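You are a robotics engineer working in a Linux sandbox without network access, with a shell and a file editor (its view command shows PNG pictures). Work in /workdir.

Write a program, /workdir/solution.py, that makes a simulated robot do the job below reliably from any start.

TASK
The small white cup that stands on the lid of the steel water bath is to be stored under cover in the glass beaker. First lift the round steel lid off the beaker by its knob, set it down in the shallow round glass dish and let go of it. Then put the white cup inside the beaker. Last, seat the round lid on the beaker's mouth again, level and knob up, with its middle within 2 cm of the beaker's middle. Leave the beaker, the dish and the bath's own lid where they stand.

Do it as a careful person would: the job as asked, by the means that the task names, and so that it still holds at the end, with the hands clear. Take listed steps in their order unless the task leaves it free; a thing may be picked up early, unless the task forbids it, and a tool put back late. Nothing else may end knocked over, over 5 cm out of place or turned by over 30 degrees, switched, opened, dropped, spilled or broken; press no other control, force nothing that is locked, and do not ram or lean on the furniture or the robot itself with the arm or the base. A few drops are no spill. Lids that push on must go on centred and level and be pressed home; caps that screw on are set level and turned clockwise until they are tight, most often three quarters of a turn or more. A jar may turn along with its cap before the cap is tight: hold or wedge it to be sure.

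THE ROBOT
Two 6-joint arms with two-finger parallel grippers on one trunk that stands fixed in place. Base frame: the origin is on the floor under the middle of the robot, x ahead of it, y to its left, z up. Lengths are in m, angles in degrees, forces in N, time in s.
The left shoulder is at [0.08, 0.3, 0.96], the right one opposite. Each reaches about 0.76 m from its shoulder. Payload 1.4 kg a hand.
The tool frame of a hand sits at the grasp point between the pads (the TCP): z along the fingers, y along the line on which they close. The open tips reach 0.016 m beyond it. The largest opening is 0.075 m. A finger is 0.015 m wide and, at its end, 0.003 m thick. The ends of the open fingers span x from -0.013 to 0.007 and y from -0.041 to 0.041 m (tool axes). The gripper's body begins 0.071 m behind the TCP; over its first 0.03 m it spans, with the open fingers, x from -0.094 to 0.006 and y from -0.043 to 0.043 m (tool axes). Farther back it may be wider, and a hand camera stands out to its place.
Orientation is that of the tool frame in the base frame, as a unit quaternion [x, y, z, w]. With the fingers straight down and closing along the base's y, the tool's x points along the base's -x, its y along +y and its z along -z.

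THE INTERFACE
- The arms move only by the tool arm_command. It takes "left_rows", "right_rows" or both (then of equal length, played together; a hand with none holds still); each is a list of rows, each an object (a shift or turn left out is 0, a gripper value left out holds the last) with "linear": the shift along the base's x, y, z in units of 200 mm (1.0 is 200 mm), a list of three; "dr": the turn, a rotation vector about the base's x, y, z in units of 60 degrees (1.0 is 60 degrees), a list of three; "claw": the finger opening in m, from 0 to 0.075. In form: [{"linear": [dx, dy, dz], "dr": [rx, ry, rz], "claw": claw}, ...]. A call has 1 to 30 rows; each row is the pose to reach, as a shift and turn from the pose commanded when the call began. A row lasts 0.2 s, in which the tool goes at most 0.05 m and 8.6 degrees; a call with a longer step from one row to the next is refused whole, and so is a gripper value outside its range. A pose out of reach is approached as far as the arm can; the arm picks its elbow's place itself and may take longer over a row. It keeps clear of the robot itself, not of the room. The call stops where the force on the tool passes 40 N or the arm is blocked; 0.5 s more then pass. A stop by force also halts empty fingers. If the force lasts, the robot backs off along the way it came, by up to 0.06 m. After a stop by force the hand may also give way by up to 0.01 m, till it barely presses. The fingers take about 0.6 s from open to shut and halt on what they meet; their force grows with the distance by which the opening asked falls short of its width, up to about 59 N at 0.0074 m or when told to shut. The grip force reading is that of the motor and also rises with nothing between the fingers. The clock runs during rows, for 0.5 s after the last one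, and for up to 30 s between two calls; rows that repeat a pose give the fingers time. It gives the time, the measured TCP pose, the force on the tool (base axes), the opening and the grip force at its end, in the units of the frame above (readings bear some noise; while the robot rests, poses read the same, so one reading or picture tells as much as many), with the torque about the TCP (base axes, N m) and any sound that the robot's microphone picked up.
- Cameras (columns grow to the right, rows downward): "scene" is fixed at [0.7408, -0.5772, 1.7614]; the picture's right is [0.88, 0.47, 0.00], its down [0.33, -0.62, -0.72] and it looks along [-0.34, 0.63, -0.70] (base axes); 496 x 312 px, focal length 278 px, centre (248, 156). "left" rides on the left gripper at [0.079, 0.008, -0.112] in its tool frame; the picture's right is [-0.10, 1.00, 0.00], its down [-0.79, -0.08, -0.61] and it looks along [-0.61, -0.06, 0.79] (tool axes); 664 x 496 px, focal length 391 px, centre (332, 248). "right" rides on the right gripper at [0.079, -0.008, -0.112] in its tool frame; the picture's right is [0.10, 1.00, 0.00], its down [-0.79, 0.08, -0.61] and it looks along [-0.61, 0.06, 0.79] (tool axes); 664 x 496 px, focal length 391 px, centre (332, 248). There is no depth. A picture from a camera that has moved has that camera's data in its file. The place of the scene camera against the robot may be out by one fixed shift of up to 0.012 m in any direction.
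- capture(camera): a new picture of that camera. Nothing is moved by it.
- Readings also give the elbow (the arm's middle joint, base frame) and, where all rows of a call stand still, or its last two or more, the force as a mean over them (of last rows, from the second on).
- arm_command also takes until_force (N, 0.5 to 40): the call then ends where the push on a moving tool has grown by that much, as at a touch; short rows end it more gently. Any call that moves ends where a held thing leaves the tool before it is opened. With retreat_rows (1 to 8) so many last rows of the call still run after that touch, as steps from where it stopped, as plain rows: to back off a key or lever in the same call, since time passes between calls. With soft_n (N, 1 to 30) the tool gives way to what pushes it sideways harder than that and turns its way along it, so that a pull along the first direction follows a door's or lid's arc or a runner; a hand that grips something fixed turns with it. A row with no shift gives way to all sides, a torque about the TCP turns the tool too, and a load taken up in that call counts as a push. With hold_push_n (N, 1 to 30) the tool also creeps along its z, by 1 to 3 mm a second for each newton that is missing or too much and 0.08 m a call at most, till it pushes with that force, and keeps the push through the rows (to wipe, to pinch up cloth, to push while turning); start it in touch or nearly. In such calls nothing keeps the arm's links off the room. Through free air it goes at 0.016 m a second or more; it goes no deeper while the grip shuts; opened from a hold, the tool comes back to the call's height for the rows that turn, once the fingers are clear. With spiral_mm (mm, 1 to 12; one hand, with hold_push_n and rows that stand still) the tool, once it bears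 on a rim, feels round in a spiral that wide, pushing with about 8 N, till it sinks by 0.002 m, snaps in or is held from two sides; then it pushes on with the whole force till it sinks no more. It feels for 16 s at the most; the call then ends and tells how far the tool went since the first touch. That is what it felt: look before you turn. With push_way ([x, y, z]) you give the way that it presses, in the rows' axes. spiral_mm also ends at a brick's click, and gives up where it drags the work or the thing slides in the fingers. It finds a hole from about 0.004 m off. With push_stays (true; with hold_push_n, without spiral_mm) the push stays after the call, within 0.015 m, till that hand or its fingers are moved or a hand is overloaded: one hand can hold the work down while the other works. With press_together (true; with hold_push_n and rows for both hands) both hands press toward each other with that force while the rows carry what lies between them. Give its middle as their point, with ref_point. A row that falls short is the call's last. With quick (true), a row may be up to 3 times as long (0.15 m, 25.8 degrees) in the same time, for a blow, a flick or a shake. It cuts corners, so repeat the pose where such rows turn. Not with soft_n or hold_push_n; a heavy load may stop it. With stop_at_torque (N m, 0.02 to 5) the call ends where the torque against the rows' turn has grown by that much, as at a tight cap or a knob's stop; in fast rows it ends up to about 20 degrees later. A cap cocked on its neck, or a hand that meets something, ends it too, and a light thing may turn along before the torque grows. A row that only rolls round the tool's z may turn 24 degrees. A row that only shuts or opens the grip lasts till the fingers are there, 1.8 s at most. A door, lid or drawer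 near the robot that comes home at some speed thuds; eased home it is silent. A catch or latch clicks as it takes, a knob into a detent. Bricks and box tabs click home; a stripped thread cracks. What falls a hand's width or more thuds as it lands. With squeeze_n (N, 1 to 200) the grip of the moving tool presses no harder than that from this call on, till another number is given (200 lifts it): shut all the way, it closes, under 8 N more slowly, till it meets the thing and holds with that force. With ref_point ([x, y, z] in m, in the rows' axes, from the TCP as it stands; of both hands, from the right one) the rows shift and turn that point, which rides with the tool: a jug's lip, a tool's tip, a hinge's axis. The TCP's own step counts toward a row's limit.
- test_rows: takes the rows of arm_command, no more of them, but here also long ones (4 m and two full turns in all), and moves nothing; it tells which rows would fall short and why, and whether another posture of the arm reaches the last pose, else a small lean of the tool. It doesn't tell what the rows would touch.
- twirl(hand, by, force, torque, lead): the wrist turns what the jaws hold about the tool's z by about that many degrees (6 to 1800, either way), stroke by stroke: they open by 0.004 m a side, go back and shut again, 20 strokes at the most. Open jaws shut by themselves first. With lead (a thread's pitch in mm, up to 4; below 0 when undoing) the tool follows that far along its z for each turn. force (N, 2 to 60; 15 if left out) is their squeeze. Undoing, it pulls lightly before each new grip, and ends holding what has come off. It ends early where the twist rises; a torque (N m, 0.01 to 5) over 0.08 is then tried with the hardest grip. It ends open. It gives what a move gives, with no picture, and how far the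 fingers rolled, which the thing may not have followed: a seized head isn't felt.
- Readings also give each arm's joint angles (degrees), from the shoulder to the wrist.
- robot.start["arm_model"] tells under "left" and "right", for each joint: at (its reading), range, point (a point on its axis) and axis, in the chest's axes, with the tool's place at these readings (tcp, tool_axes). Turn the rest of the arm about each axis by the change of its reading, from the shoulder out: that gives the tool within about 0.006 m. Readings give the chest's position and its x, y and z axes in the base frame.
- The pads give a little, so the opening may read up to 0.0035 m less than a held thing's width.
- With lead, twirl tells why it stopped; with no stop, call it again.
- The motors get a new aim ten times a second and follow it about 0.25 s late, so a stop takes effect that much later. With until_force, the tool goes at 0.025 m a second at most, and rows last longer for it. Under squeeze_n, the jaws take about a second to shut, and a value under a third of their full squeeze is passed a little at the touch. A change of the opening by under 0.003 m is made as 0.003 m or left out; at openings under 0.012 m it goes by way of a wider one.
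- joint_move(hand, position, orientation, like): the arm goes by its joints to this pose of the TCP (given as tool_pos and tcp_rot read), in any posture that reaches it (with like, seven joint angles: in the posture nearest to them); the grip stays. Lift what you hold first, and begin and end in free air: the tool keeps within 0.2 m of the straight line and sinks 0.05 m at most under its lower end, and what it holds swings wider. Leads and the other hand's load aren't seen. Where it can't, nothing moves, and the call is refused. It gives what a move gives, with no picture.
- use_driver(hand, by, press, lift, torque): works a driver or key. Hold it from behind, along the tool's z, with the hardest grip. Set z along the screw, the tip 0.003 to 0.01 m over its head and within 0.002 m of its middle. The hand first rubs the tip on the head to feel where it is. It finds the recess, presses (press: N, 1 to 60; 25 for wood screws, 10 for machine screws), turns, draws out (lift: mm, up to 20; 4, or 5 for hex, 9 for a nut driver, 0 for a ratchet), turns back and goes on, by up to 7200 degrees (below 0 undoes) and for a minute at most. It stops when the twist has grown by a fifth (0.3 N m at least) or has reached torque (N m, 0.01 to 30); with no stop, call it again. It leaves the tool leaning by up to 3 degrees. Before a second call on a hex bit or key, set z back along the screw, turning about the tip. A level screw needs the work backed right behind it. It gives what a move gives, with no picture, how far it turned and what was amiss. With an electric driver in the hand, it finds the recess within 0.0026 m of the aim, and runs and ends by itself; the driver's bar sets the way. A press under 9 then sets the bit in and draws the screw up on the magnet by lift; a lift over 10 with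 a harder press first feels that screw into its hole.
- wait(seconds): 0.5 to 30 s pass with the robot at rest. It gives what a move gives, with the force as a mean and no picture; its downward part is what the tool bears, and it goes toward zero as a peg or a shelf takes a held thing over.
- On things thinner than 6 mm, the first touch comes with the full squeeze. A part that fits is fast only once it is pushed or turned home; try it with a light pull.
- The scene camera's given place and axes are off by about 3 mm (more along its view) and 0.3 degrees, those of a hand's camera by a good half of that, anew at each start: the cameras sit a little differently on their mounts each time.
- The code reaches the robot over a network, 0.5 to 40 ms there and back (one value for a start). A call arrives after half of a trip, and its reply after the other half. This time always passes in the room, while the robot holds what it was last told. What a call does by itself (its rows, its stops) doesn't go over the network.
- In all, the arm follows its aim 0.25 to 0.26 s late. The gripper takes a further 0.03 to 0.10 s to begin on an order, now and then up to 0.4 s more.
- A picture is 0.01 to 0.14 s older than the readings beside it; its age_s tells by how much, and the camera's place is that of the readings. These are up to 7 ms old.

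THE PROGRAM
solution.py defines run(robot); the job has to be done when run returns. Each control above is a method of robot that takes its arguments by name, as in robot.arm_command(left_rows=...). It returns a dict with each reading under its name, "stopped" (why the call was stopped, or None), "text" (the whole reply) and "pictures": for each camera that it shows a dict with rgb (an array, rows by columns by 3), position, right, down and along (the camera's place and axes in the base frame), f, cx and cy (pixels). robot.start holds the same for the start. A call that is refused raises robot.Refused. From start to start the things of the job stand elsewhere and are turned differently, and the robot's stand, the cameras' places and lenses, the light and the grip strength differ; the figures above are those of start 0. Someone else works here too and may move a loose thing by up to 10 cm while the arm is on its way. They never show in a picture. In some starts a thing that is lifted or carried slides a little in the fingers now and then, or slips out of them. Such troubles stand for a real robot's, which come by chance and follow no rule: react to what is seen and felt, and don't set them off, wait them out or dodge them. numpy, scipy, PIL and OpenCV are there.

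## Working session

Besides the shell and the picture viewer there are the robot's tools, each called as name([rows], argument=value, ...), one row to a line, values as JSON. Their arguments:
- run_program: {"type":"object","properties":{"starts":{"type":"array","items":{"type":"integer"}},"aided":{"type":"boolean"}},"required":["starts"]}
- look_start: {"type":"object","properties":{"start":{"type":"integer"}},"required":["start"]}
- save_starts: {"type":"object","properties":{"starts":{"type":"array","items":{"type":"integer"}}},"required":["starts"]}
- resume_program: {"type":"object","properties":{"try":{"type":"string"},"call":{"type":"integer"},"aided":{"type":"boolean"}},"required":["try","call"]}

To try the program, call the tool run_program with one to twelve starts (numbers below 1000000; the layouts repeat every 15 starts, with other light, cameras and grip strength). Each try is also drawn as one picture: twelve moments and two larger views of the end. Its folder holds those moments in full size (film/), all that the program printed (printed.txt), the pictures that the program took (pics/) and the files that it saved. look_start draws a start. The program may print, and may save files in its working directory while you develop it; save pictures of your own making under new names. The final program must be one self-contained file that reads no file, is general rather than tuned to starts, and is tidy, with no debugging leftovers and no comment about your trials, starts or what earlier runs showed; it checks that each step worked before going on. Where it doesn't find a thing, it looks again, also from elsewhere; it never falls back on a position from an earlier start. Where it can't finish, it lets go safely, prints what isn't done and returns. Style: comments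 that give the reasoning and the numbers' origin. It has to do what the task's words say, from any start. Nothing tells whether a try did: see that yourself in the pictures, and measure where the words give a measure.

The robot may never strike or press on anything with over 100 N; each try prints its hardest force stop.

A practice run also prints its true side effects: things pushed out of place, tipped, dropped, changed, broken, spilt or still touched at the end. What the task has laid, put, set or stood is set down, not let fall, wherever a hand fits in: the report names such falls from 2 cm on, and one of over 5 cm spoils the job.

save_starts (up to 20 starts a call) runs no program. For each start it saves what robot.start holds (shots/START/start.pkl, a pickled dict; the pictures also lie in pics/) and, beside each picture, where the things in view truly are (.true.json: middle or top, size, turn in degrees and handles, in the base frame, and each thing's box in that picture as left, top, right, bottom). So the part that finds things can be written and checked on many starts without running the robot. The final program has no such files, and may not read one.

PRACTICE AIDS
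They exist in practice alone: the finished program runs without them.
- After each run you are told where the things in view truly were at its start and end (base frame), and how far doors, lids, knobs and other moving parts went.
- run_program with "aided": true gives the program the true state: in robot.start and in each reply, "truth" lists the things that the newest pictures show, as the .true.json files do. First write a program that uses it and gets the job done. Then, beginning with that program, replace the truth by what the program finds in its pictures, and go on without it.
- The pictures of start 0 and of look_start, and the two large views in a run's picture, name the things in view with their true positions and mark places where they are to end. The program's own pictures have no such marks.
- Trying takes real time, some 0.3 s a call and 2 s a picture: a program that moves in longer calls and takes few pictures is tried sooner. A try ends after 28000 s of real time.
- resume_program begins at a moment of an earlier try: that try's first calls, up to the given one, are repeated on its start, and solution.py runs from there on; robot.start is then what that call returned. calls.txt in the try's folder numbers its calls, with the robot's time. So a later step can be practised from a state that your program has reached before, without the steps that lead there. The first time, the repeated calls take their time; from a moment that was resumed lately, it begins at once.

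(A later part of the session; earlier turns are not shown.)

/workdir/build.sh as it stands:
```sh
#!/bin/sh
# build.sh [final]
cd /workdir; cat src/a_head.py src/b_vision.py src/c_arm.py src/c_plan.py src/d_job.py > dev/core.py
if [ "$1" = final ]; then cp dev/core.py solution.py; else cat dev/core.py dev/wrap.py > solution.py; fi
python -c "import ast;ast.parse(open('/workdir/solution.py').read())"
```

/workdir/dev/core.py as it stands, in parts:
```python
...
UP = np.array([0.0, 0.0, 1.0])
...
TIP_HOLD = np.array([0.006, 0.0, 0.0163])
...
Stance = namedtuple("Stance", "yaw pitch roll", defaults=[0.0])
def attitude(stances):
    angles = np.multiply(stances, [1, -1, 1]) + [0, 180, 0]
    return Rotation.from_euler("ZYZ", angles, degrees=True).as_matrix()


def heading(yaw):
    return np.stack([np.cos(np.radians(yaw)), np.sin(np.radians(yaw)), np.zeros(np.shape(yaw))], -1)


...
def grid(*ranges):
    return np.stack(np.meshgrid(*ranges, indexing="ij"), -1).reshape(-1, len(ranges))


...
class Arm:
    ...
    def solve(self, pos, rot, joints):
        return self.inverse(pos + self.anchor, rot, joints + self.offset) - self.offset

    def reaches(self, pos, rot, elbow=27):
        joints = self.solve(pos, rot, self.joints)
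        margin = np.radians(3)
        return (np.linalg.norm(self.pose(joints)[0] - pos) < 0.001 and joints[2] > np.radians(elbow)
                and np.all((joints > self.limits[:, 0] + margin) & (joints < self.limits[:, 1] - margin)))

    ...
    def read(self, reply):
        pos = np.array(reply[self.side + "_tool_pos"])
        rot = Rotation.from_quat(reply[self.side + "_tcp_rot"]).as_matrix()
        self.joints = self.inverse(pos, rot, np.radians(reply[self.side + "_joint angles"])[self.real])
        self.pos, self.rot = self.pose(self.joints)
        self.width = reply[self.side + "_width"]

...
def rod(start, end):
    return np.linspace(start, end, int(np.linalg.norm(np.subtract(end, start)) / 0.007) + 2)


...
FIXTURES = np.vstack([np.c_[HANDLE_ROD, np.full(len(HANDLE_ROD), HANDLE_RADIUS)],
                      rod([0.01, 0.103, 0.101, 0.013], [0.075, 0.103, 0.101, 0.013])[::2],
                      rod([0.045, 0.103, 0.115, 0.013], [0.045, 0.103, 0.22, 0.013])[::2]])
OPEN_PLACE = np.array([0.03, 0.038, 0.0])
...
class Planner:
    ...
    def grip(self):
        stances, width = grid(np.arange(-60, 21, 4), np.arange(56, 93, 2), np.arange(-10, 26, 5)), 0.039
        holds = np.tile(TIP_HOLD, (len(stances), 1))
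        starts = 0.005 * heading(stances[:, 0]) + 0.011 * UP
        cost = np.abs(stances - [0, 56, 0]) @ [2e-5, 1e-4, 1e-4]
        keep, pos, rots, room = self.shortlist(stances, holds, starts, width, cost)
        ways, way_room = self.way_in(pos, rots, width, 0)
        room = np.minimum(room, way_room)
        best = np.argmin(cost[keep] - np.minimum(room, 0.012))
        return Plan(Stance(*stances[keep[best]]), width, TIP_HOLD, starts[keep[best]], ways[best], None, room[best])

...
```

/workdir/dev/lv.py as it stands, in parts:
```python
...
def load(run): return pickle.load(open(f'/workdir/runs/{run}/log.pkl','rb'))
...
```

```bash
cd /workdir && cat src/d_job.py dev/wrap.py; ls dev; ls
```

```text
Guise = namedtuple("Guise", "outline height least")
COVERED = Guise(COVERED_BEAKER, BEAKER_RIM, 0.2)
UNCOVERED = Guise(BEAKER, BEAKER_RIM, 0.3)
EMPTY_DISH = Guise(DISH, DISH_RIM, 0.22)
LOW_LID = Guise(LID, GLASS_FLOOR, 0.24)
HIGH_CUP = Guise(CUP_FROM_SIDE, BATH_TOP, 0.27)
LOW_CUP = Guise(CUP_FROM_ABOVE, BENCH, 0.3)

KNOB_HOLD = np.array([-0.001, 0.0, 0.0095])
COLLAR_HOLD = np.array([-0.002, 0.0, 0.0056])
TRAVEL = 1.055


class Thing:
    def __init__(self, name, *guises):
        self.name, self.guises, self.guise, self.place = name, guises, guises[0], None

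    def spot(self, view):
        outline, height, least = self.guise
        place, score = view.track(outline, self.place, height)
        if score < least + 0.05:
            wide = view.search(outline, height, lambda places: apart(places, self.place) < 0.13)
            place, score = max((place, score), wide, key=lambda found: found[1])
        if score < least:
            self.place = None
            raise Trouble("the %s is not where it was" % self.name)
        moved, self.place = np.linalg.norm(place - self.place), place
        if moved > 0.025:
            raise Trouble("the %s has been moved" % self.name)
        return moved

    def seek(self, views, guises):
        def in_room(places):
            return (places[:, 0] > 0.28) & (places[:, 0] < 0.75) & (np.abs(places[:, 1]) < 0.65)

        best = 0.0
        for view in views:
            for guise in guises:
                place, score = view.search(guise.outline, guise.height, in_room)
                if score - guise.least > best:
                    best, self.guise, self.place = score - guise.least, guise, place
            if best > 0.1:
                break
        return best > 0


class Job:
    def __init__(self, robot):
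        self.left, self.right = Arm(robot, "left"), Arm(robot, "right")
        self.beaker, self.dish = Thing("beaker", UNCOVERED), Thing("dish", EMPTY_DISH)
        self.lid, self.cup = Thing("lid", COVERED, LOW_LID), Thing("cup", HIGH_CUP, LOW_CUP)

    def bench_shots(self):
        arm = self.right
        for yaw, height, pitch in ((20, 1.18, 40), (-20, 1.18, 40), (-20, 1.11, 25), (20, 1.11, 25)):
            arm.travel(at_height(arm.pivots[0], height) + 0.3 * heading(yaw), Stance(yaw, pitch), TCP, TRAVEL)
            yield arm.shoot()

    def bath_shots(self):
        arm = self.left
        for x, y, z, yaw in ((0.33, 0.26, 1.3, -15), (0.4, 0.33, 1.28, 5)):
            arm.go(np.array([x, y, z]), Stance(yaw, 60))
            yield arm.shoot()

    def prepare(self):
        left, right = self.left, self.right
        for arm in (right, left):
            arm.go(np.array([min(arm.pos[0], 0.285), arm.pos[1], 1.03]))
        shots = [right.shoot(), *self.bench_shots()]
        right.calibrate(shots)
        views = [right.view(shot) for shot in shots]
        self.edge = views[0].bench_edge()
        self.lid.seek(views[1:], [COVERED])
        self.dish.seek(views[::-1], [EMPTY_DISH])
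        shots = [left.shoot()]
        left.go(np.array([0.27, 0.3, 1.15]), Stance(0, 45))
        shots += [left.shoot(), *self.bath_shots()]
        left.calibrate(shots)
        self.cup.seek((left.view(shot) for shot in shots[:1:-1]), [HIGH_CUP])

    def locate(self, thing):
        if thing.place is None:
            low = [guise for guise in thing.guises if guise is not HIGH_CUP]
            if not (thing.guise is HIGH_CUP and thing.seek(map(self.left.view, self.bath_shots()), [HIGH_CUP])
                    or thing.seek(map(self.right.view, self.bench_shots()), low)):
                raise Trouble("the %s is not found" % thing.name)
        return thing.place

    def approach(self, arm, thing, stance, hold, offset, stages):
        for back, up, tolerance in stages:
            for _ in range(3):
                point = thing.place + offset + up * UP - back * heading(stance.yaw)
                (arm.go if tolerance > 0.005 else arm.settle)(point, stance, hold)
                if thing.spot(arm.look()) < tolerance:
                    break

    def take_lid(self, target):
        arm, lid = self.right, self.lid
        knob = KNOB_HEIGHT * UP
        arm.release(0.05)
        stance = Stance(arm.azimuth(self.locate(lid)) / 2, 32)
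        stance = arm.reachable([at_height(place, BEAKER_RIM + 0.025) + knob for place in (lid.place, self.locate(target))],
                               stance, KNOB_HOLD)
        arm.travel(lid.place + knob + 0.04 * UP - 0.03 * heading(stance.yaw), stance, KNOB_HOLD, TRAVEL)
        lid.spot(arm.look())
        self.approach(arm, lid, stance, KNOB_HOLD, knob, [(0, 0, 0.003)])
        if lid.guise is COVERED:
            self.beaker.place = lid.place
        arm.seize(lid, 25, 0.016, 0.023)
        arm.carry(lid.place + 0.025 * UP, step=0.01)

    def move_lid(self, target, sink, guise):
        arm, lid = self.right, self.lid
        if not arm.load:
            self.take_lid(target)
        stance = arm.stance._replace(yaw=arm.azimuth(self.locate(target)) / 2)
        arm.travel(target.place + 0.025 * UP, stance, arm.load.foot, BEAKER_RIM + 0.025)
        target.spot(arm.look_past_load(LID, KNOB_HEIGHT))
        arm.settle(target.place + 0.008 * UP, stance, arm.load.foot)
        arm.carry(target.place - sink * UP, stance, step=0.004)
        lid.guise, lid.place = guise, target.place - sink * UP
        arm.release(0.04)
        arm.go(arm.pos + 0.04 * UP - 0.03 * heading(stance.yaw), step=0.015)
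        lid.spot(arm.look())
        arm.go(at_height(arm.pos, max(TRAVEL, arm.pos[2])))

    def fetch_cup(self):
        arm, cup = self.left, self.cup
        self.locate(cup)
        if cup.guise is not HIGH_CUP:
            return
        collar = (CUP_HEIGHT - 0.002) * UP
        arm.release(0.04)
        self.approach(arm, cup, Stance(0, 60, 8), COLLAR_HOLD, collar, [(0.13, 0.06, 0.015), (0.05, 0.045, 0.008)])
        if cup.place[0] > self.edge + 0.275:
            raise Trouble("far")
        stance = arm.reachable([cup.place + collar + 0.012 * UP], Stance(0, 60, 8), COLLAR_HOLD)
        arm.settle(cup.place + collar - 0.035 * heading(stance.yaw), stance, COLLAR_HOLD)
        arm.settle(cup.place + collar, stance, COLLAR_HOLD)
        arm.look()
        arm.seize(cup, 8, 0.024, 0.032)
        arm.carry(cup.place + 0.013 * UP, stance, step=0.006)
        arm.carry(np.array([self.edge + 0.08, cup.place[1], BATH_TOP + 0.02]), stance)
        arm.look()
        spots = grid([self.edge + 0.05], np.arange(-0.02, 0.101, 0.01), [BENCH])
        room = np.minimum(apart(spots, self.beaker.place), apart(spots, self.dish.place))
        spot = spots[np.argmax(np.minimum(room, 0.15))]
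        stance = stance._replace(yaw=-20)
        arm.carry(spot + 0.12 * UP, stance)
        arm.carry(spot + 0.015 * UP, stance)
        arm.carry(spot - 0.002 * UP, stance, step=0.004)
        arm.release(0.05)
        cup.guise, cup.place = LOW_CUP, spot
        arm.go(arm.pos + 0.1 * UP - 0.03 * heading(stance.yaw), step=0.02)
        arm.go(np.array([0.27, 0.3, 1.15]), Stance(0, 45))

    def pinch_cup(self):
        arm, cup, beaker = self.right, self.cup, self.beaker
        pitch = max(arm.reachable([point], Stance(yaw, 19), TIP_HOLD).pitch for point, yaw in
                    ((cup.place + 0.03 * UP, 10), (self.locate(beaker) - 0.035 * UP, arm.azimuth(beaker.place) / 2)))
        self.pinch = stance = Stance(10, pitch)
        offset = turn([0, 0, np.radians(stance.yaw)]) @ [-0.004, 0.0115, CUP_HEIGHT - 0.008]
        arm.release(0.019)
        arm.travel(cup.place + offset + 0.05 * UP - 0.03 * heading(stance.yaw), stance, TIP_HOLD, TRAVEL)
        cup.spot(arm.look())
        self.approach(arm, cup, stance, TIP_HOLD, offset, [(0, 0.016, 0.002)])
        arm.go(cup.place + offset, stance, TIP_HOLD, step=0.004)
        arm.seize(cup, 8, 0.0015, 0.012)
        arm.carry(cup.place + 0.02 * UP, stance, step=0.008)

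    def stow_cup(self):
        arm, beaker = self.right, self.beaker
        if not arm.load:
            self.fetch_cup()
            self.pinch_cup()
        stance = self.pinch._replace(yaw=arm.azimuth(self.locate(beaker)) / 2)
        arm.travel(beaker.place + 0.018 * UP, stance, arm.load.foot, BEAKER_RIM + 0.022)
        beaker.spot(arm.look_past_load(CUP_FROM_ABOVE, CUP_HEIGHT))
        opening = max(arm.width + 0.005, 0.012)
        foot = self.lowest_release(stance, opening)
        arm.settle(at_height(foot, beaker.place[2] - 0.015), stance, arm.load.foot)
        arm.carry(foot, stance, step=0.005)
        arm.release(opening)
        arm.go(arm.pos + 0.03 * UP, stance, step=0.006)
        arm.go(at_height(arm.pos, 1.04), stance)
        arm.look()

    def lowest_release(self, stance, opening):
        rot, rim, load = attitude(stance), self.beaker.place, self.right.load
        ring = arc(CUP_RADIUS, 0, 0, 360, EDGE, 24)[:, :3] + rot @ load.axis * CUP_HEIGHT
        outline = np.vstack([FINGER_ROOT[:1], FINGER, FINGER_ROOT[1:]]) + [0, opening / 2, 0]
        outline = np.linspace(outline[:-1], outline[1:], 30).reshape(-1, 3)
        fingers = (np.vstack([outline, outline * [1, -1, 1]]) - load.foot) @ rot.T
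        for depth in np.arange(0.065, 0.04, -0.001):
            inside = np.vstack([ring, fingers[fingers[:, 2] < depth]])[:, :2]
            middle, radius = cv2.minEnclosingCircle(np.float32(1000 * inside))
            if radius / 1000 < BEAKER_BORE - 0.0035:
                break
        return rim - [middle[0] / 1000, middle[1] / 1000, depth]


def attempt(step, *arguments):
    for tries_left in reversed(range(2)):
        try:
            return step(*arguments)
        except Trouble as trouble:
            print(trouble)
            if not tries_left:
                raise


def run(robot):
    job = Job(robot)
    try:
        job.prepare()
        job.beaker.place = job.lid.place
        attempt(job.move_lid, job.dish, DISH_RIM - GLASS_FLOOR, LOW_LID)
        attempt(job.stow_cup)
        attempt(job.move_lid, job.beaker, 0.0, COVERED)
    except Trouble as trouble:
        print("gave up")

# ---- development wrapper ----
import pickle as _pk, traceback as _tb, sys as _sys, time as _time
_LOG=[]; _TRUTH={}; _CLOCK=[0]
def _note(*a): _LOG.append(('note',_CLOCK[0],' '.join(str(np.round(x,4).tolist()) if isinstance(x,(np.ndarray,float,np.floating)) else str(x) for x in a)))
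class _Proxy:
    def __init__(s,r):
        s._r=r; s.start=r.start; s.Refused=r.Refused; s._n=0; s._t(r.start); _LOG.append(('start',r.start))
    def _t(s,rep):
        for t in rep.get('truth') or []: _TRUTH[t['name']]=t
    def __getattr__(s,k):
        f=getattr(s._r,k)
        def g(**kw):
            rep=f(**kw); s._n+=1; s._t(rep); _CLOCK[0]=rep.get('clock',_CLOCK[0])
            _LOG.append(('call',s._n,k,kw,{a:b for a,b in rep.items() if a!='pictures'})); return rep
        return g
def _caller(n=2):
    f=_sys._getframe(n); o=[]
    while f and len(o)<3:
        if not f.f_code.co_name.startswith(('_','<')): o.append(f.f_code.co_name)
        f=f.f_back
    return '<'.join(o)
def _patch():
    v0=View.__init__
    def _init(s,*a):
        v0(s,*a); s.n=len(_LOG); _LOG.append(('view',s.n,a,dict(_TRUTH),_caller(),_CLOCK[0]))
    View.__init__=_init
    def _name(o): return [k for k,v in globals().items() if v is o][0]
    for nm in ('search','track','fit_held'):
        def mk(nm,f):
            def _g(s,o,*a,**k):
                r=f(s,o,*a,**k); _LOG.append((nm,s.n,_name(o),[x for x in a if not callable(x)],r,_caller())); return r
            return _g
        setattr(View,nm,mk(nm,getattr(View,nm)))
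    m0=Arm.move
    def _move(s,pos,rot=None,*a,**k):
        R=s.rot if rot is None else rot
        try: m0(s,pos,rot,*a,**k)
        finally: _LOG.append(('move',s.side,np.array(pos),R,s.pos,s.rot,s.joints,s.width,_caller()))
    Arm.move=_move
    b0=View.bench_edge
    def _be(s):
        r=b0(s); _note('edge',r); return r
    View.bench_edge=_be
    c0=Arm.calibrate
    def _cal(s,shots):
        e=s.eye; c0(s,shots); _note('calib',s.side,np.degrees(s.offset[3:]).round(2),(s.eye-e)*1e3)
    Arm.calibrate=_cal
    t0=Trouble.__init__
    def _ti(s,*a): Exception.__init__(s,*a); _note('TROUBLE',*a,_caller())
    Trouble.__init__=_ti
_run=run
def run(robot):
    _patch()
    try: _run(_Proxy(robot))
    finally: _pk.dump(_LOG,open('log.pkl','wb'))
a.png
arm0.py
b.png
base.py
c.png
core.py
crop.png
crop.py
cupfit.py
cupv.py
e1.py
e2.py
e3.py
f1.py
f2.py
feas.py
feas2.py
feas3.py
fitplay.py
fitplay2.py
fr.py
g.txt
gmap.py
hfit.py
hv.py
hv2.py
kin.py
lv.py
lviews.py
m0.png
m1.png
m2.png
m3.png
manh.py
mk.sh
mont.py
obs.pkl
old_left.pkl
r.txt
r1.py
sheet.py
sim.py
t1.py
t2.py
t3.py
t4.py
t5.py
t6.py
t7.py
t8.py
t9.py
t_motion.py
tips.py
tmp.py
tri.py
util.py
views.pkl
vis0.py
vis1.py
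vt.py
wrap.py
x1.py
x2.py
x3.py
x4.py
z.py
zoom.py
build.sh
dev
pics
runs
shots
solution.py
src
start0
```

View /workdir/start0/pics/000_scene.png

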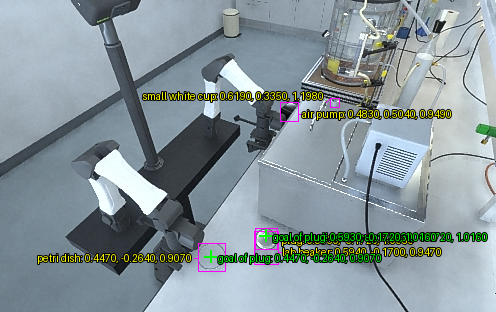

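```bash
cd /workdir && ls runs; cat dev/lv.py dev/sim.py dev/gmap.py dev/hfit.py dev/x1.py; cat dev/mk.sh
```

```text
002_start1
003_start0
004_start0
005_start1
005_start10
005_start13
005_start4
005_start7
006_start0
006_start1
006_start2
007_start2
008_start1
009_start0
009_start12
009_start13
009_start7
009_start8
010_start15
010_start19
010_start22
010_start23
010_start27
010_start28
010_start35
010_start41
011_start1
012_start2
013_start1
014_start45
014_start46
014_start47
014_start48
014_start49
014_start50
014_start51
014_start52
014_start53
014_start54
014_start55
014_start56
"""lv.py run [from_clock [to_clock]] [-m] [-p]: text log; -p draws detections into dev/a.png, -f full views"""
import pickle,sys,numpy as np
np.set_printoptions(precision=1,suppress=True,linewidth=220,floatmode='fixed')
exec(open('/workdir/dev/core.py').read())
def label(im,t,row=0): cv2.putText(im,t,(3,14+15*row),0,0.45,(0,0,0),3); cv2.putText(im,t,(3,14+15*row),0,0.45,(0,255,255),1); return im
def sheet(ims,cols,f='/workdir/dev/a.png'):
    ims=list(ims)
    while len(ims)%cols: ims.append(ims[0]*0)
    cv2.imwrite(f,np.vstack([np.hstack(ims[i:i+cols]) for i in range(0,len(ims),cols)]))
def overlay(args,outl,place,axis=UP,S=260):
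    v=View(*args); F=v.facing(place[None],axis)[0]; uv=v.project(place+outl[:,:3]@F); c=(uv.max(0)+uv.min(0))/2; half=(uv.max(0)-uv.min(0)).max()*0.75
    k=S/2/half; M=np.array([[-k,0,S/2+c[0]*k],[0,-k,S/2+c[1]*k]])
    o=cv2.warpAffine(np.ascontiguousarray(args[0]['rgb'][...,::-1]),M,(S,S),flags=cv2.INTER_CUBIC)
    for p in uv@M[:,:2].T+M[:,2]: cv2.circle(o,(int(p[0]*16),int(p[1]*16)),16,(0,0,255),-1,cv2.LINE_AA,4)
    return o
NAME={'COVERED_BEAKER':('plug',0),'LID':('plug',0),'BEAKER':('lab beaker',1),'DISH':('petri dish',1),'CUP':('small white cup',0),'CUP_FROM_SIDE':('small white cup',0),'CUP_FROM_ABOVE':('small white cup',0)}
def true(tr,o):
    n,i=NAME.get(o,(None,0))
    if n not in tr: return None
    return np.r_[tr[n]['centre'][:2],tr[n]['foot_top_z'][i]]
def mm(v): return str(np.round(np.array(v)*1e3,1).tolist()).replace(' ','')
def load(run): return pickle.load(open(f'/workdir/runs/{run}/log.pkl','rb'))
if __name__=='__main__':
    A=[a for a in sys.argv[1:] if a[0]!='-']; O=[a for a in sys.argv[1:] if a[0]=='-']
    L=load(A[0]); t0=float(A[1]) if len(A)>1 else 0; t1=float(A[2]) if len(A)>2 else 1e9
    clock=0; ims=[]; full=[]; n=0
    for e in L:
        if e[0]=='call': clock=e[4].get('clock',clock); n=e[1]
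        if not t0<=clock<=t1: continue
        if e[0]=='note': print(f'{clock:.0f}s #{n}',e[2])
        elif e[0]=='call' and e[2]!='capture':
            rows=e[3].get('left_rows') or e[3].get('right_rows'); h='left' if 'left_rows' in e[3] else 'right'
            if rows and 'claw' in rows[0] and '-q' not in O: print(f'{clock:.0f}s #{n} {h} claw',rows[0]['claw'],'->',e[4][h+'_width'],e[4][h+'_gripper_force'])
            if e[4].get('stopped'): print(f'{clock:.0f}s #{n} STOP',e[4]['stopped'])
            snd=[l for l in e[4].get('text','').split('\n') if 'sound' in l.lower() or 'heard' in l.lower()]
            if snd: print(f'{clock:.0f}s #{n}',snd)
        elif e[0]=='move' and '-m' in O: print(f'{clock:.0f}s #{n} {e[1][0]} to',mm(e[2]),'err',mm(e[4]-e[2]),'p%.0f'%np.degrees(np.arccos(-e[3][2,2])),'w%.1f'%(e[7]*1e3),e[8].split('<')[-1])
        elif e[0]=='view' and '-f' in O:
            full.append(label(cv2.resize(np.ascontiguousarray(e[2][0]['rgb'][::-1,::-1,::-1]),None,fx=.6,fy=.6,interpolation=cv2.INTER_AREA),f'{clock:.0f}s #{n} '+e[4].split('<')[-1]))
        elif e[0] in('search','track','fit_held'):
            v=L[e[1]]; r=e[4]; t=true(v[3],e[2])
            if r[0] is None: print(f'{clock:.0f}s',e[0],e[2],'none'); continue
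            x=''
            if e[0]=='fit_held': x=' tilt '+str(np.degrees(r[1][:2]).round(1))+' slid '+mm(r[0]-e[3][0])
            if e[0]=='track': x=' chg '+mm(r[0]-e[3][0])
            if '-q' not in O: print(f'{clock:.0f}s #{n} {e[0]} {e[2][:7]} {r[-1]:.2f}',('err '+mm(r[0]-t) if t is not None else 'at '+mm(r[0]))+x)
            if '-p' in O: ims.append(label(overlay(v[2],globals()[e[2]],r[0],r[1] if e[0]=='fit_held' else UP),f'{clock:.0f}s {e[0]} {r[-1]:.2f}'))
    if ims: sheet(ims,6)
    if full: sheet(full,4,'/workdir/dev/b.png')
import pickle,sys,time
exec(open('/workdir/dev/core.py').read())
class R0: start=pickle.load(open('/workdir/shots/0/start.pkl','rb'))
l=Arm(R0,'left')
first=np.array([[.619,.335,1.187],[.569,.385,1.187],[.619,.235,1.187],[.569,.435,1.187]][int(sys.argv[1])]); foot=first+[-.024,-.035,0]
C=eval(sys.argv[2]) if len(sys.argv)>2 else [(0,0),(-57,-16),(-45,-60),(-5,-78),(5,-60),(21,-76),(31,-76),(45,-66),(46,-38),(55,-20),(58,-55),(70,-40)]
for d in C:
    c=first+np.r_[d,0]/1e3; o=''; t=time.time()
    for k in range(5):
        p=Planner(l,foot,c).plan(); rot=attitude(p.stance)
        o+=' (%d,%d) %d,%d,%d%s r%.0f w%s%s'%(*((c-first)[:2]*1e3).round(),*p.stance,'o' if p.width>.05 else '',p.room*1e3,(np.hypot(*p.way[:2])*100).round().astype(int).__str__()+'/'+str(int(p.way[2]*1e3)),'' if l.reaches(c+p.start-rot@p.hold,rot) else ' UNREACH')
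        if p.stroke is None: o+=' GRIP'; break
        o+=' push%d>'%np.degrees(np.arctan2(p.stroke[1],p.stroke[0])).round(); c=c+p.stroke-.005*unit(p.stroke)
    print(o,'%.0fs'%(time.time()-t),flush=True)
import pickle,sys,time
exec(open('/workdir/dev/core.py').read())
class R0: start=pickle.load(open('/workdir/shots/0/start.pkl','rb'))
l=Arm(R0,'left')
first=np.array([[.619,.335,1.187],[.569,.385,1.187],[.619,.235,1.187],[.569,.435,1.187]][int(sys.argv[1])]); foot=first+[-.024,-.035,0]
DX=(-10,0,10,20,30,40,50,60,70); print('   ',' '.join('%-22d'%d for d in DX))
for dy in (10,0,-10,-20,-30):
    o=''
    for dx in DX:
        c=first+np.r_[dx,dy,0]/1e3; P=Planner(l,foot,c); p=P.grip(); rot=attitude(p.stance)[None]; pos=(P.cup+p.start-rot[0]@p.hold)[None]
        h=P.gap(pos,rot,p.width,FIXTURES[:len(HANDLE_ROD)])[0]; r=P.gap(pos,rot,p.width,FIXTURES[len(HANDLE_ROD):])[0]; a=P.room(pos,rot,p.width)[0]
        o+=' %-22s'%('%.0f %d,%d,%d h%.0fr%.0fa%.0f'%(p.room*1e3,*p.stance,h*1e3,r*1e3,a*1e3))
    print('%3d'%dy+o,flush=True)
exec(open('/workdir/dev/cupv.py').read())
np.set_printoptions(precision=2)
S=[]
for run in ['008_start1','009_start8','009_start12','010_start15','010_start19','010_start22','010_start28','010_start35','010_start41']:
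    L=load(run); seen=set(); c0=None
    for e in L:
        if e[0] in('search','track') and e[2][:3]=='CUP' and e[1] not in seen:
            seen.add(e[1]); v=L[e[1]]; t=true(v[3],'CUP'); w=View(*v[2])
            if c0 is None: c0=t
            if w.origin[2]>1.215 and w.origin[1]>0.1: S.append(dict(run=run,args=v[2],v=w,true=c0+[-.024,-.035,0]))
def path(p):
    L,H,B=p['L']*1e-3,p['H']*1e-3,p['B']*1e-3; a=np.radians([22,45,68])
    half=np.vstack([np.c_[np.zeros(6),np.linspace(.004,H-B,6)],np.c_[-B+B*np.cos(a),H-B+B*np.sin(a)],np.c_[np.linspace(-B,-L/2+.004,8),np.full(8,H)]])
    yz=np.vstack([half,(half*[-1,1]+[-L,0])[::-1]]); return np.c_[np.zeros(len(yz)),yz]
def outline(p,v,place):
    C=path(p); T=unit(np.gradient(C,axis=0)); N=unit(np.cross(T,C+place-v.origin))*p['r']*1e-3
    return np.c_[np.vstack([C+N,C-N]),np.vstack([T,T]),np.zeros(2*len(C))]
def rate(s,o,P):
    val,fr=s['v'].respond(o,P,np.broadcast_to(np.eye(3),(len(P),3,3)),1.1,3.0); return (val*fr).sum(1)/np.maximum(fr.sum(1),.65*len(o))
def lat(s,p,coarse=False):
    seed=s.get('p',s['true']); o=outline(p,s['v'],seed); st=s['v'].pixel_steps(o,seed)[:2]
    if coarse: T=seed+grid(np.arange(-14,15),np.arange(-14,15))@st; seed=T[rate(s,o,T).argmax()]
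    return climb(lambda P:rate(s,o,P),seed,st/2)
p=dict(L=148,H=41,B=12,r=4.2)
def total(p): return np.mean([lat(s,p)[1] for s in S])
for L_ in (146,147,148,149,150):
    q=dict(p,L=L_); print(L_,np.mean([lat(s,q,True)[1] for s in S]).round(3),end='; ')
for s in S: s['p']=lat(s,p,True)[0]
best=total(p)
for step in (1,.4,.2):
    for k in p:
        for d in (step,-step):
            while True:
                q=dict(p); q[k]=round(q[k]+d,2); t=total(q)
                if t>best: best,p=t,q
                else: break
    for s in S: s['p']=lat(s,p,True)[0]
print(best,p); print(np.array([(s['p']-s['true'])*1e3 for s in S]).mean(0),np.array([lat(s,p)[1] for s in S]))
ims=[]
for s in (S[2],S[10],S[-2]):
    uv=s['v'].project(s['p']+outline(p,s['v'],s['p'])[:,:3]); c=(uv.max(0)+uv.min(0))/2; k=480/np.ptp(uv[:,0])/1.0
    M=np.array([[-k,0,266+c[0]*k],[0,-k,150+c[1]*k]]); o=cv2.warpAffine(np.ascontiguousarray(s['args'][0]['rgb'][...,::-1]),M,(532,300),flags=cv2.INTER_CUBIC)
    for u in uv@M[:,:2].T+M[:,2]: cv2.circle(o,(int(u[0]*16),int(u[1]*16)),18,(0,0,255),-1,cv2.LINE_AA,4)
    ims.append(o)
sheet(ims,3)
print(np.array([(s['p']-s['true'])*1e3 for s in S]).round(1).tolist())
def T(): 
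    t=_TRUTH['small white cup']; return t['centre'],t['tilt']
def lowtip(rot,width):
    tips=np.array([[.006,width/2+.0027,.0163],[.006,-width/2-.0027,.0163],[-.0005,width/2+.0027,.0155],[-.0005,-width/2-.0027,.0155]])
    z=(tips@rot.T)[:,2]
    return tips[z<z.min()+.001].mean(0)
def run(robot):
    job=Job(robot); left=job.left; cup=job.cup
    left.go(np.array([min(left.pos[0], 0.285), left.pos[1], 1.03]))
    shots=[left.shoot()]
    left.go(np.array([0.27, 0.3, 1.15]), Stance(0, 45))
    shots += [left.shoot(), *job.bath_shots()]
    left.calibrate(shots)
    cup.seek((left.view(shot) for shot in shots[:1:-1]), [HIGH_CUP])
    first=cup.place.copy()
    def overview():
        left.go(first+[-.13,-.02,.1],Stance(0,60))
        v=left.look(); p,s=v.search(CUP_FROM_SIDE,BATH_TOP,lambda P:apart(P,first)<.12); cup.place=p; print('  cup',p.round(4),round(s,2),T())
    def drag(stance,width,shift,press,beyond=.017,**opt):
        left.release(width); rot=attitude(stance); hold=lowtip(rot,width); f=heading(stance.yaw)
        left.go(cup.place+[0,0,.075]-.03*f,stance,hold)
        p,s=left.look().track(CUP_FROM_SIDE,cup.place,BATH_TOP); print('  close',p.round(4),round(s,2))
        if s>.27: cup.place=p
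        a=cup.place+beyond*f+CUP_HEIGHT*UP
        left.settle(a+.008*UP,stance,hold); left.look()
        left.go(a-press*UP,stance,hold,step=.004); print('  z',round((left.at(hold)-a)[2]*1e3,1),left.stance); left.look(); print('  pressed',T())
        for k in (.5,1):
            left.go(a-press*UP+k*np.array(shift),stance,hold,step=.005); print('  err',((left.at(hold)-a-k*np.array(shift))*1e3).round(1)); left.look(); print('  ',T())
        left.go(left.at(hold)+.04*UP,stance,hold,step=.01)
        overview()
    overview()
    print('back'); drag(Stance(-20,78,35),0.0,[-.025,.005,0],.004)
    print('forward'); drag(Stance(-20,76,35),0.0,[.02,-.005,0],.004)
    print('side'); drag(Stance(-20,78,35),0.0,[-.003,.012,0],.004)
    print('flat'); drag(Stance(-10,78,90),0.075,[-.04,0,0],.004)
#!/bin/sh
cd /workdir; ./build.sh; cat dev/core.py $1 dev/wrap.py > solution.py
```

```bash
cd /workdir && cat dev/cupv.py | head -30; python dev/lv.py 010_start35 0 100 -f -q; python - <<'E'
import cv2
im=cv2.imread('/workdir/dev/b.png'); print(im.shape)
E
```

```text
import sys,glob; sys.argv=sys.argv[:1]
exec(open('/workdir/dev/lv.py').read().split("if __name__")[0])
def cupviews(runs):
    out=[]
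    for run in runs:
        L=load(run); seen=set()
        for e in L:
            if e[0] in('search','track','fit_held') and e[2][:3]=='CUP' and e[1] not in seen:
                seen.add(e[1]); v=L[e[1]]; t=true(v[3],'CUP')
                if t is not None: out.append(dict(run=run,args=v[2],true=t,kind=e[0],res=e[4],clock=v[5],tilt=v[3]['small white cup']['tilt']))
    return out
def crop(args,place,S=320,half=0.024):
    v=View(*args); c=v.project(place+[0,0,0.0105]); h=half*v.focal/np.linalg.norm(place-v.origin)
    k=S/2/h; M=np.array([[-k,0,S/2+c[0]*k],[0,-k,S/2+c[1]*k]])
    return cv2.warpAffine(np.ascontiguousarray(args[0]['rgb'][...,::-1]),M,(S,S),flags=cv2.INTER_CUBIC)
11s #12 calib right [0.62, -0.06, 1.38] [-0.8675, -1.3126, 0.6289]
11s #12 edge 0.314
19s #19 calib left [3.44, 0.19, -0.38] [2.0483, -1.823, 0.6332]
53s #49 TROUBLE the fingers have missed the cup seize<fetch_cup<stow_cup
56s #52 TROUBLE the cup has been moved spot<approach<fetch_cup
(2384, 1592, 3)
```

View /workdir/dev/b.png

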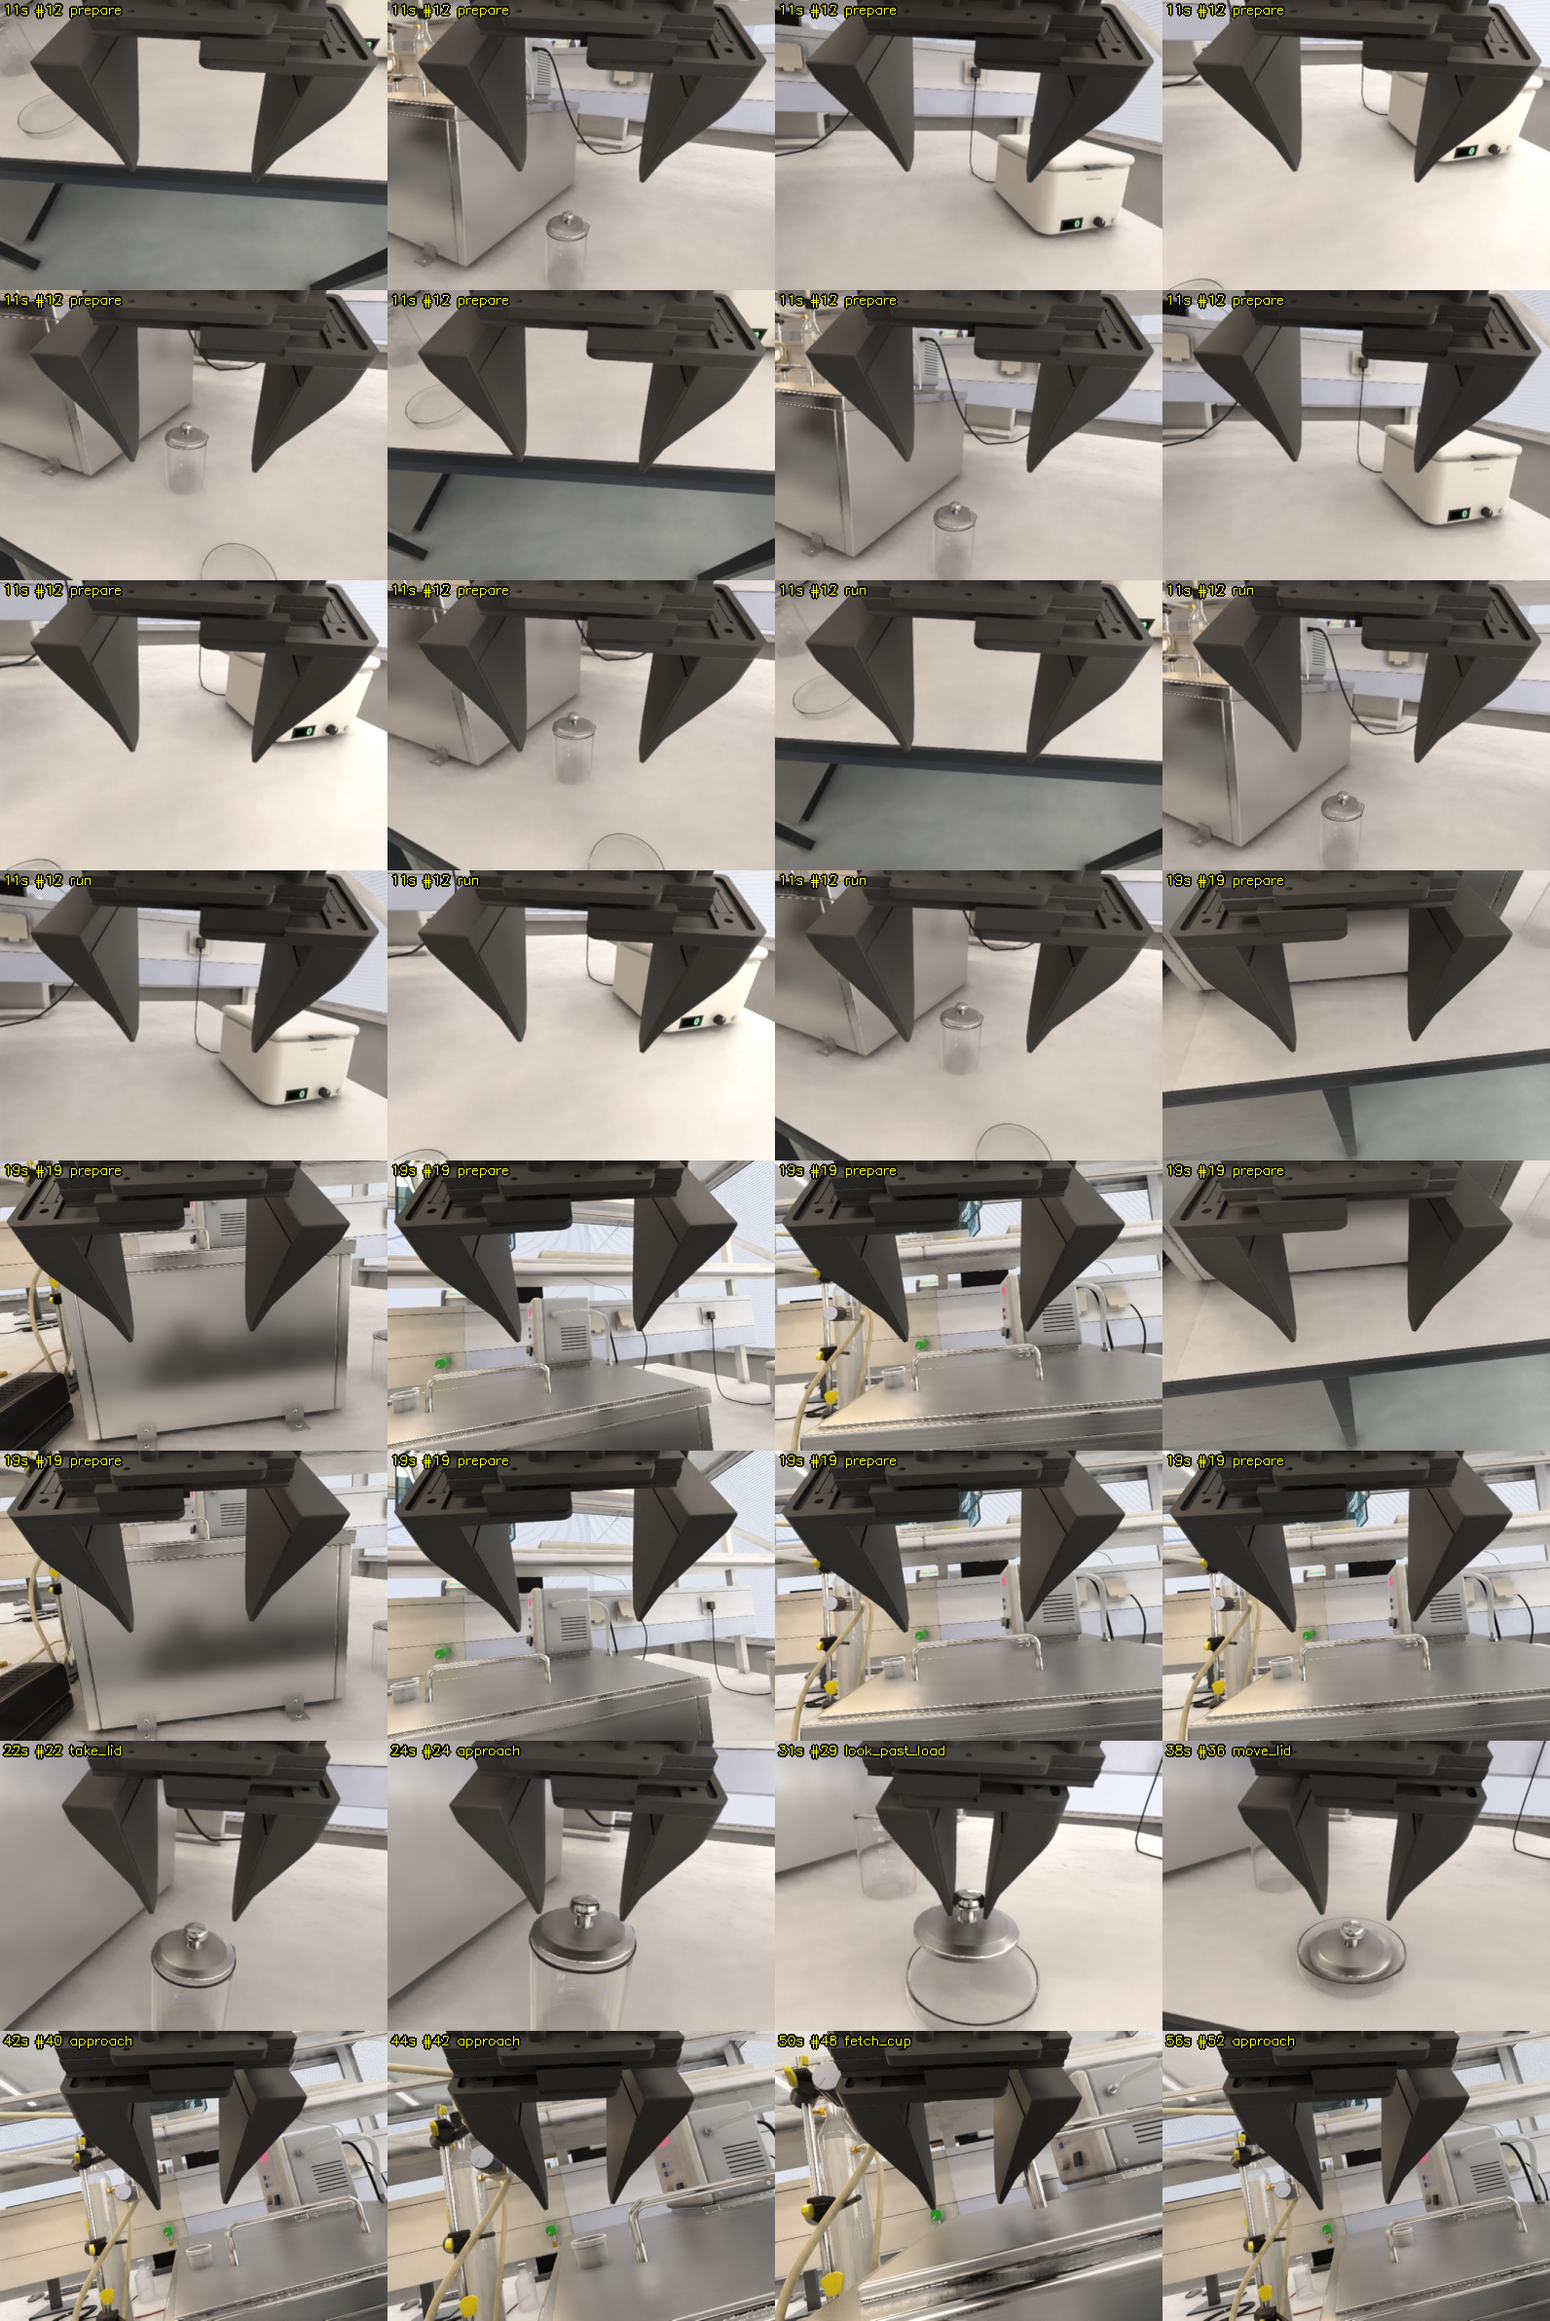

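```bash
cd /workdir && python - <<'E'
import re
s=open('src/c_plan.py').read()
s=s.replace("""                      rod([0.01, 0.103, 0.101, 0.013], [0.075, 0.103, 0.101, 0.013])[::2],
                      rod([0.045, 0.103, 0.115, 0.013], [0.045, 0.103, 0.22, 0.013])[::2]])""","""                      rod([0.014, 0.103, 0.101, 0.0115], [0.07, 0.103, 0.101, 0.0115])[::2],
                      rod([0.047, 0.103, 0.115, 0.014], [0.047, 0.103, 0.22, 0.014])[::2]])""")
s=s.replace("stances, width = grid(np.arange(-60, 21, 4), np.arange(56, 93, 2), np.arange(-10, 26, 5)), 0.039","stances, width = grid(np.arange(-60, 21, 3), np.arange(46, 89, 2), np.arange(-12, 25, 4)), 0.036")
s=s.replace("starts = 0.005 * heading(stances[:, 0]) + 0.011 * UP","starts = 0.003 * heading(stances[:, 0]) + 0.011 * UP")
s=s.replace("cost = np.abs(stances - [0, 56, 0]) @ [2e-5, 1e-4, 1e-4]","cost = np.abs(stances - [0, 50, 0]) @ [2e-5, 1e-4, 1e-4]")
open('src/c_plan.py','w').write(s)
E
./build.sh; sed -i 's/for dy in (10,0,-10,-20,-30)/for dy in eval(sys.argv[2])/; s/DX=(-10,0,10,20,30,40,50,60,70)/DX=(-10,0,10,20,30,40,50,60)/' dev/gmap.py; (python dev/gmap.py 0 "(10,0,-10,-20,-30,-50)" > dev/g0.txt &  python dev/gmap.py 1 "(0,-10,-20,-30,-50,-75)" > dev/g1.txt; wait); cat dev/g0.txt dev/g1.txt
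cat > dev/tmp.py <<'E'
import pickle,sys,time
exec(open('/workdir/dev/core.py').read())
class R0: start=pickle.load(open('/workdir/shots/0/start.pkl','rb'))
l=Arm(R0,'left'); print(np.degrees(l.limits).round().tolist())
for x in (.355,.405):
  for y in (-.02,.05,.1):
    o=''
    for p in (60,70,78,86):
      for yaw in (-20,-40):
        rot=attitude(Stance(yaw,p,10)); pos=np.array([x,y,.911])-rot@TIP_HOLD
        j=l.solve(pos,rot,l.joints); o+=' %d/%d:%s'%(p,yaw,'ok' if l.reaches(pos,rot) else '--')+str(np.degrees(j[1:5]).round().astype(int).tolist()).replace(' ','')
    print(x,y,o)
E
python dev/tmp.py
```

```text
    -10                    0                      10                     20                     30                     40                     50                     60                    
 10 10 0,70,0 h15r21a13    10 0,70,0 h13r13a13    9 -9,68,8 h15r9a9      8 -9,70,12 h12r8a8     8 -9,70,16 h9r9a8      8 -12,80,16 h8r8a8     5 -12,84,16 h5r7a5     5 -9,76,20 h5r9a5     
  0 9 -15,66,0 h9r15a9     9 -12,68,0 h9r12a9     9 -18,74,8 h11r12a10   9 -18,80,8 h11r9a9     9 -18,80,12 h9r9a9     7 -18,84,12 h7r7a7     5 -21,84,20 h6r9a5     3 -15,84,12 h3r5a3    
-10 2 -21,68,-4 h2r13a2    6 -30,80,0 h6r7a6      7 -27,78,4 h7r8a7      8 -30,80,12 h8r9a8     7 -27,84,12 h7r9a7     6 -27,84,16 h6r9a6     2 -21,80,8 h2r3a2      1 -21,84,12 h1r6a1    
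-20 -1 6,82,20 h-1r72a-1   -1 -36,82,0 h-1r7a-1   2 -33,82,0 h2r5a2      5 -39,84,12 h5r7a5     3 -33,82,8 h4r5a4      2 -30,82,8 h2r4a2      0 -30,82,16 h0r11a0    -2 -24,82,4 h-2r4a-2  
-30 3 -15,78,20 h3r67a3    -1 -21,76,24 h-1r51a-1 -7 -6,70,0 h-7r39a-7   -5 -33,82,-4 h-5r3a-5  -5 -33,82,4 h-5r8a-5   -2 -36,84,12 h-2r11a-2 -5 -33,84,12 h-5r12a-5 -4 -33,84,16 h-4r15a-4
-50 6 -36,70,24 h6r50a6    3 -39,82,24 h3r48a3    -2 -36,84,24 h-1r48a-1 -8 3,68,-12 h-8r47a-8  -10 -33,82,8 h-10r27a-10 -11 -33,84,16 h-11r31a-11 -13 -30,84,16 h-13r31a-13 -13 -33,84,12 h-11r26a-11
    -10                    0                      10                     20                     30                     40                     50                     60                    
  0 9 -15,64,0 h9r14a9     9 -12,64,0 h9r10a9     9 -15,64,8 h9r11a9     9 -18,68,12 h10r9a9    9 -18,80,12 h9r9a9     7 -18,68,20 h7r8a7     4 -15,68,16 h4r8a4     4 -15,70,20 h5r10a5   
-10 2 -24,68,-4 h2r10a2    6 -30,80,0 h6r7a6      7 -27,78,4 h7r8a7      8 -27,78,8 h8r8a8      7 -27,84,12 h7r9a7     5 -24,70,16 h5r8a5     4 -24,70,20 h4r10a4    3 -21,70,20 h3r12a3   
-20 -1 6,82,20 h-1r72a-1   -1 -36,82,0 h-1r7a-1   2 -33,82,0 h2r5a2      4 -36,82,8 h4r6a4      3 -30,80,4 h3r4a3      2 -30,82,8 h2r4a2      1 -30,80,16 h1r11a1    -2 -24,80,4 h-2r6a-2  
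-30 3 -15,78,20 h3r67a3    -5 -6,60,0 h-5r37a-5   -4 15,60,-12 h-3r35a-3 -4 12,62,-8 h-3r39a-4  -2 -39,84,12 h-2r8a-2  -3 -33,82,0 h-3r1a-3   -4 -33,82,4 h-2r5a-2   -6 -33,82,12 h-2r13a-2
-50 6 -36,70,24 h6r50a6    3 -39,82,24 h3r48a3    -5 6,60,-12 h-5r49a-5  -5 6,62,-8 h-5r46a-5   -11 3,64,0 h-5r54a-11  -11 3,64,16 h-10r70a-11 -1000 -36,76,-4 h-11r15a-11 -14 -24,70,20 h-8r36a-8
-75 -6 0,58,0 h-6r77a-6    -1 -42,74,24 h-1r53a-1 -6 18,62,-8 h-6r76a-6  -9 0,62,0 h-9r77a-9    -11 3,64,0 h-7r77a-11  -11 0,64,16 h-10r89a-11 -12 0,66,24 h-9r90a-12 -12 0,66,24 h-8r88a-12
[[-148.0, 173.0], [-88.0, 118.0], [2.0, 175.0], [-88.0, 88.0], [2.0, 178.0], [-118.0, 118.0]]
0.355 -0.02  60/-20:ok[7,128,-9,123] 60/-40:ok[3,135,-17,100] 70/-20:ok[8,137,-30,129] 70/-40:ok[3,145,-38,102] 78/-20:ok[12,144,-50,132] 78/-40:ok[8,151,-57,103] 86/-20:ok[20,148,-72,135] 86/-40:ok[16,156,-78,104]
0.355 0.05  60/-20:ok[-5,142,-12,117] 60/-40:ok[-9,146,-17,92] 70/-20:ok[-4,151,-33,122] 70/-40:ok[-8,156,-38,92] 78/-20:ok[1,158,-54,125] 78/-40:ok[-3,163,-59,93] 86/-20:ok[12,162,-80,128] 86/-40:ok[10,168,-83,93]
0.355 0.1  60/-20:ok[-14,149,-13,111] 60/-40:ok[-17,152,-15,84] 70/-20:ok[-14,159,-34,115] 70/-40:ok[-17,162,-35,83] 78/-20:ok[-8,166,-55,118] 78/-40:ok[-11,169,-57,82] 86/-20:ok[7,171,-84,120] 86/-40:--[5,175,-86,81]
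0.405 -0.02  60/-20:ok[13,122,-10,118] 60/-40:ok[9,128,-17,95] 70/-20:ok[13,132,-31,122] 70/-40:ok[10,138,-38,95] 78/-20:ok[17,138,-50,125] 78/-40:ok[14,144,-56,96] 86/-20:ok[24,142,-71,127] 86/-40:ok[21,148,-75,96]
0.405 0.05  60/-20:ok[2,135,-15,111] 60/-40:ok[0,138,-18,86] 70/-20:ok[3,145,-36,115] 70/-40:ok[1,148,-39,86] 78/-20:ok[8,151,-55,117] 78/-40:ok[6,155,-58,85] 86/-20:ok[17,155,-77,118] 86/-40:ok[15,159,-80,85]
0.405 0.1  60/-20:ok[-5,142,-16,105] 60/-40:ok[-6,143,-17,79] 70/-20:ok[-4,152,-37,107] 70/-40:ok[-5,153,-38,77] 78/-20:ok[1,159,-58,109] 78/-40:ok[0,160,-58,75] 86/-20:ok[12,163,-81,110] 86/-40:ok[11,165,-82,74]
```

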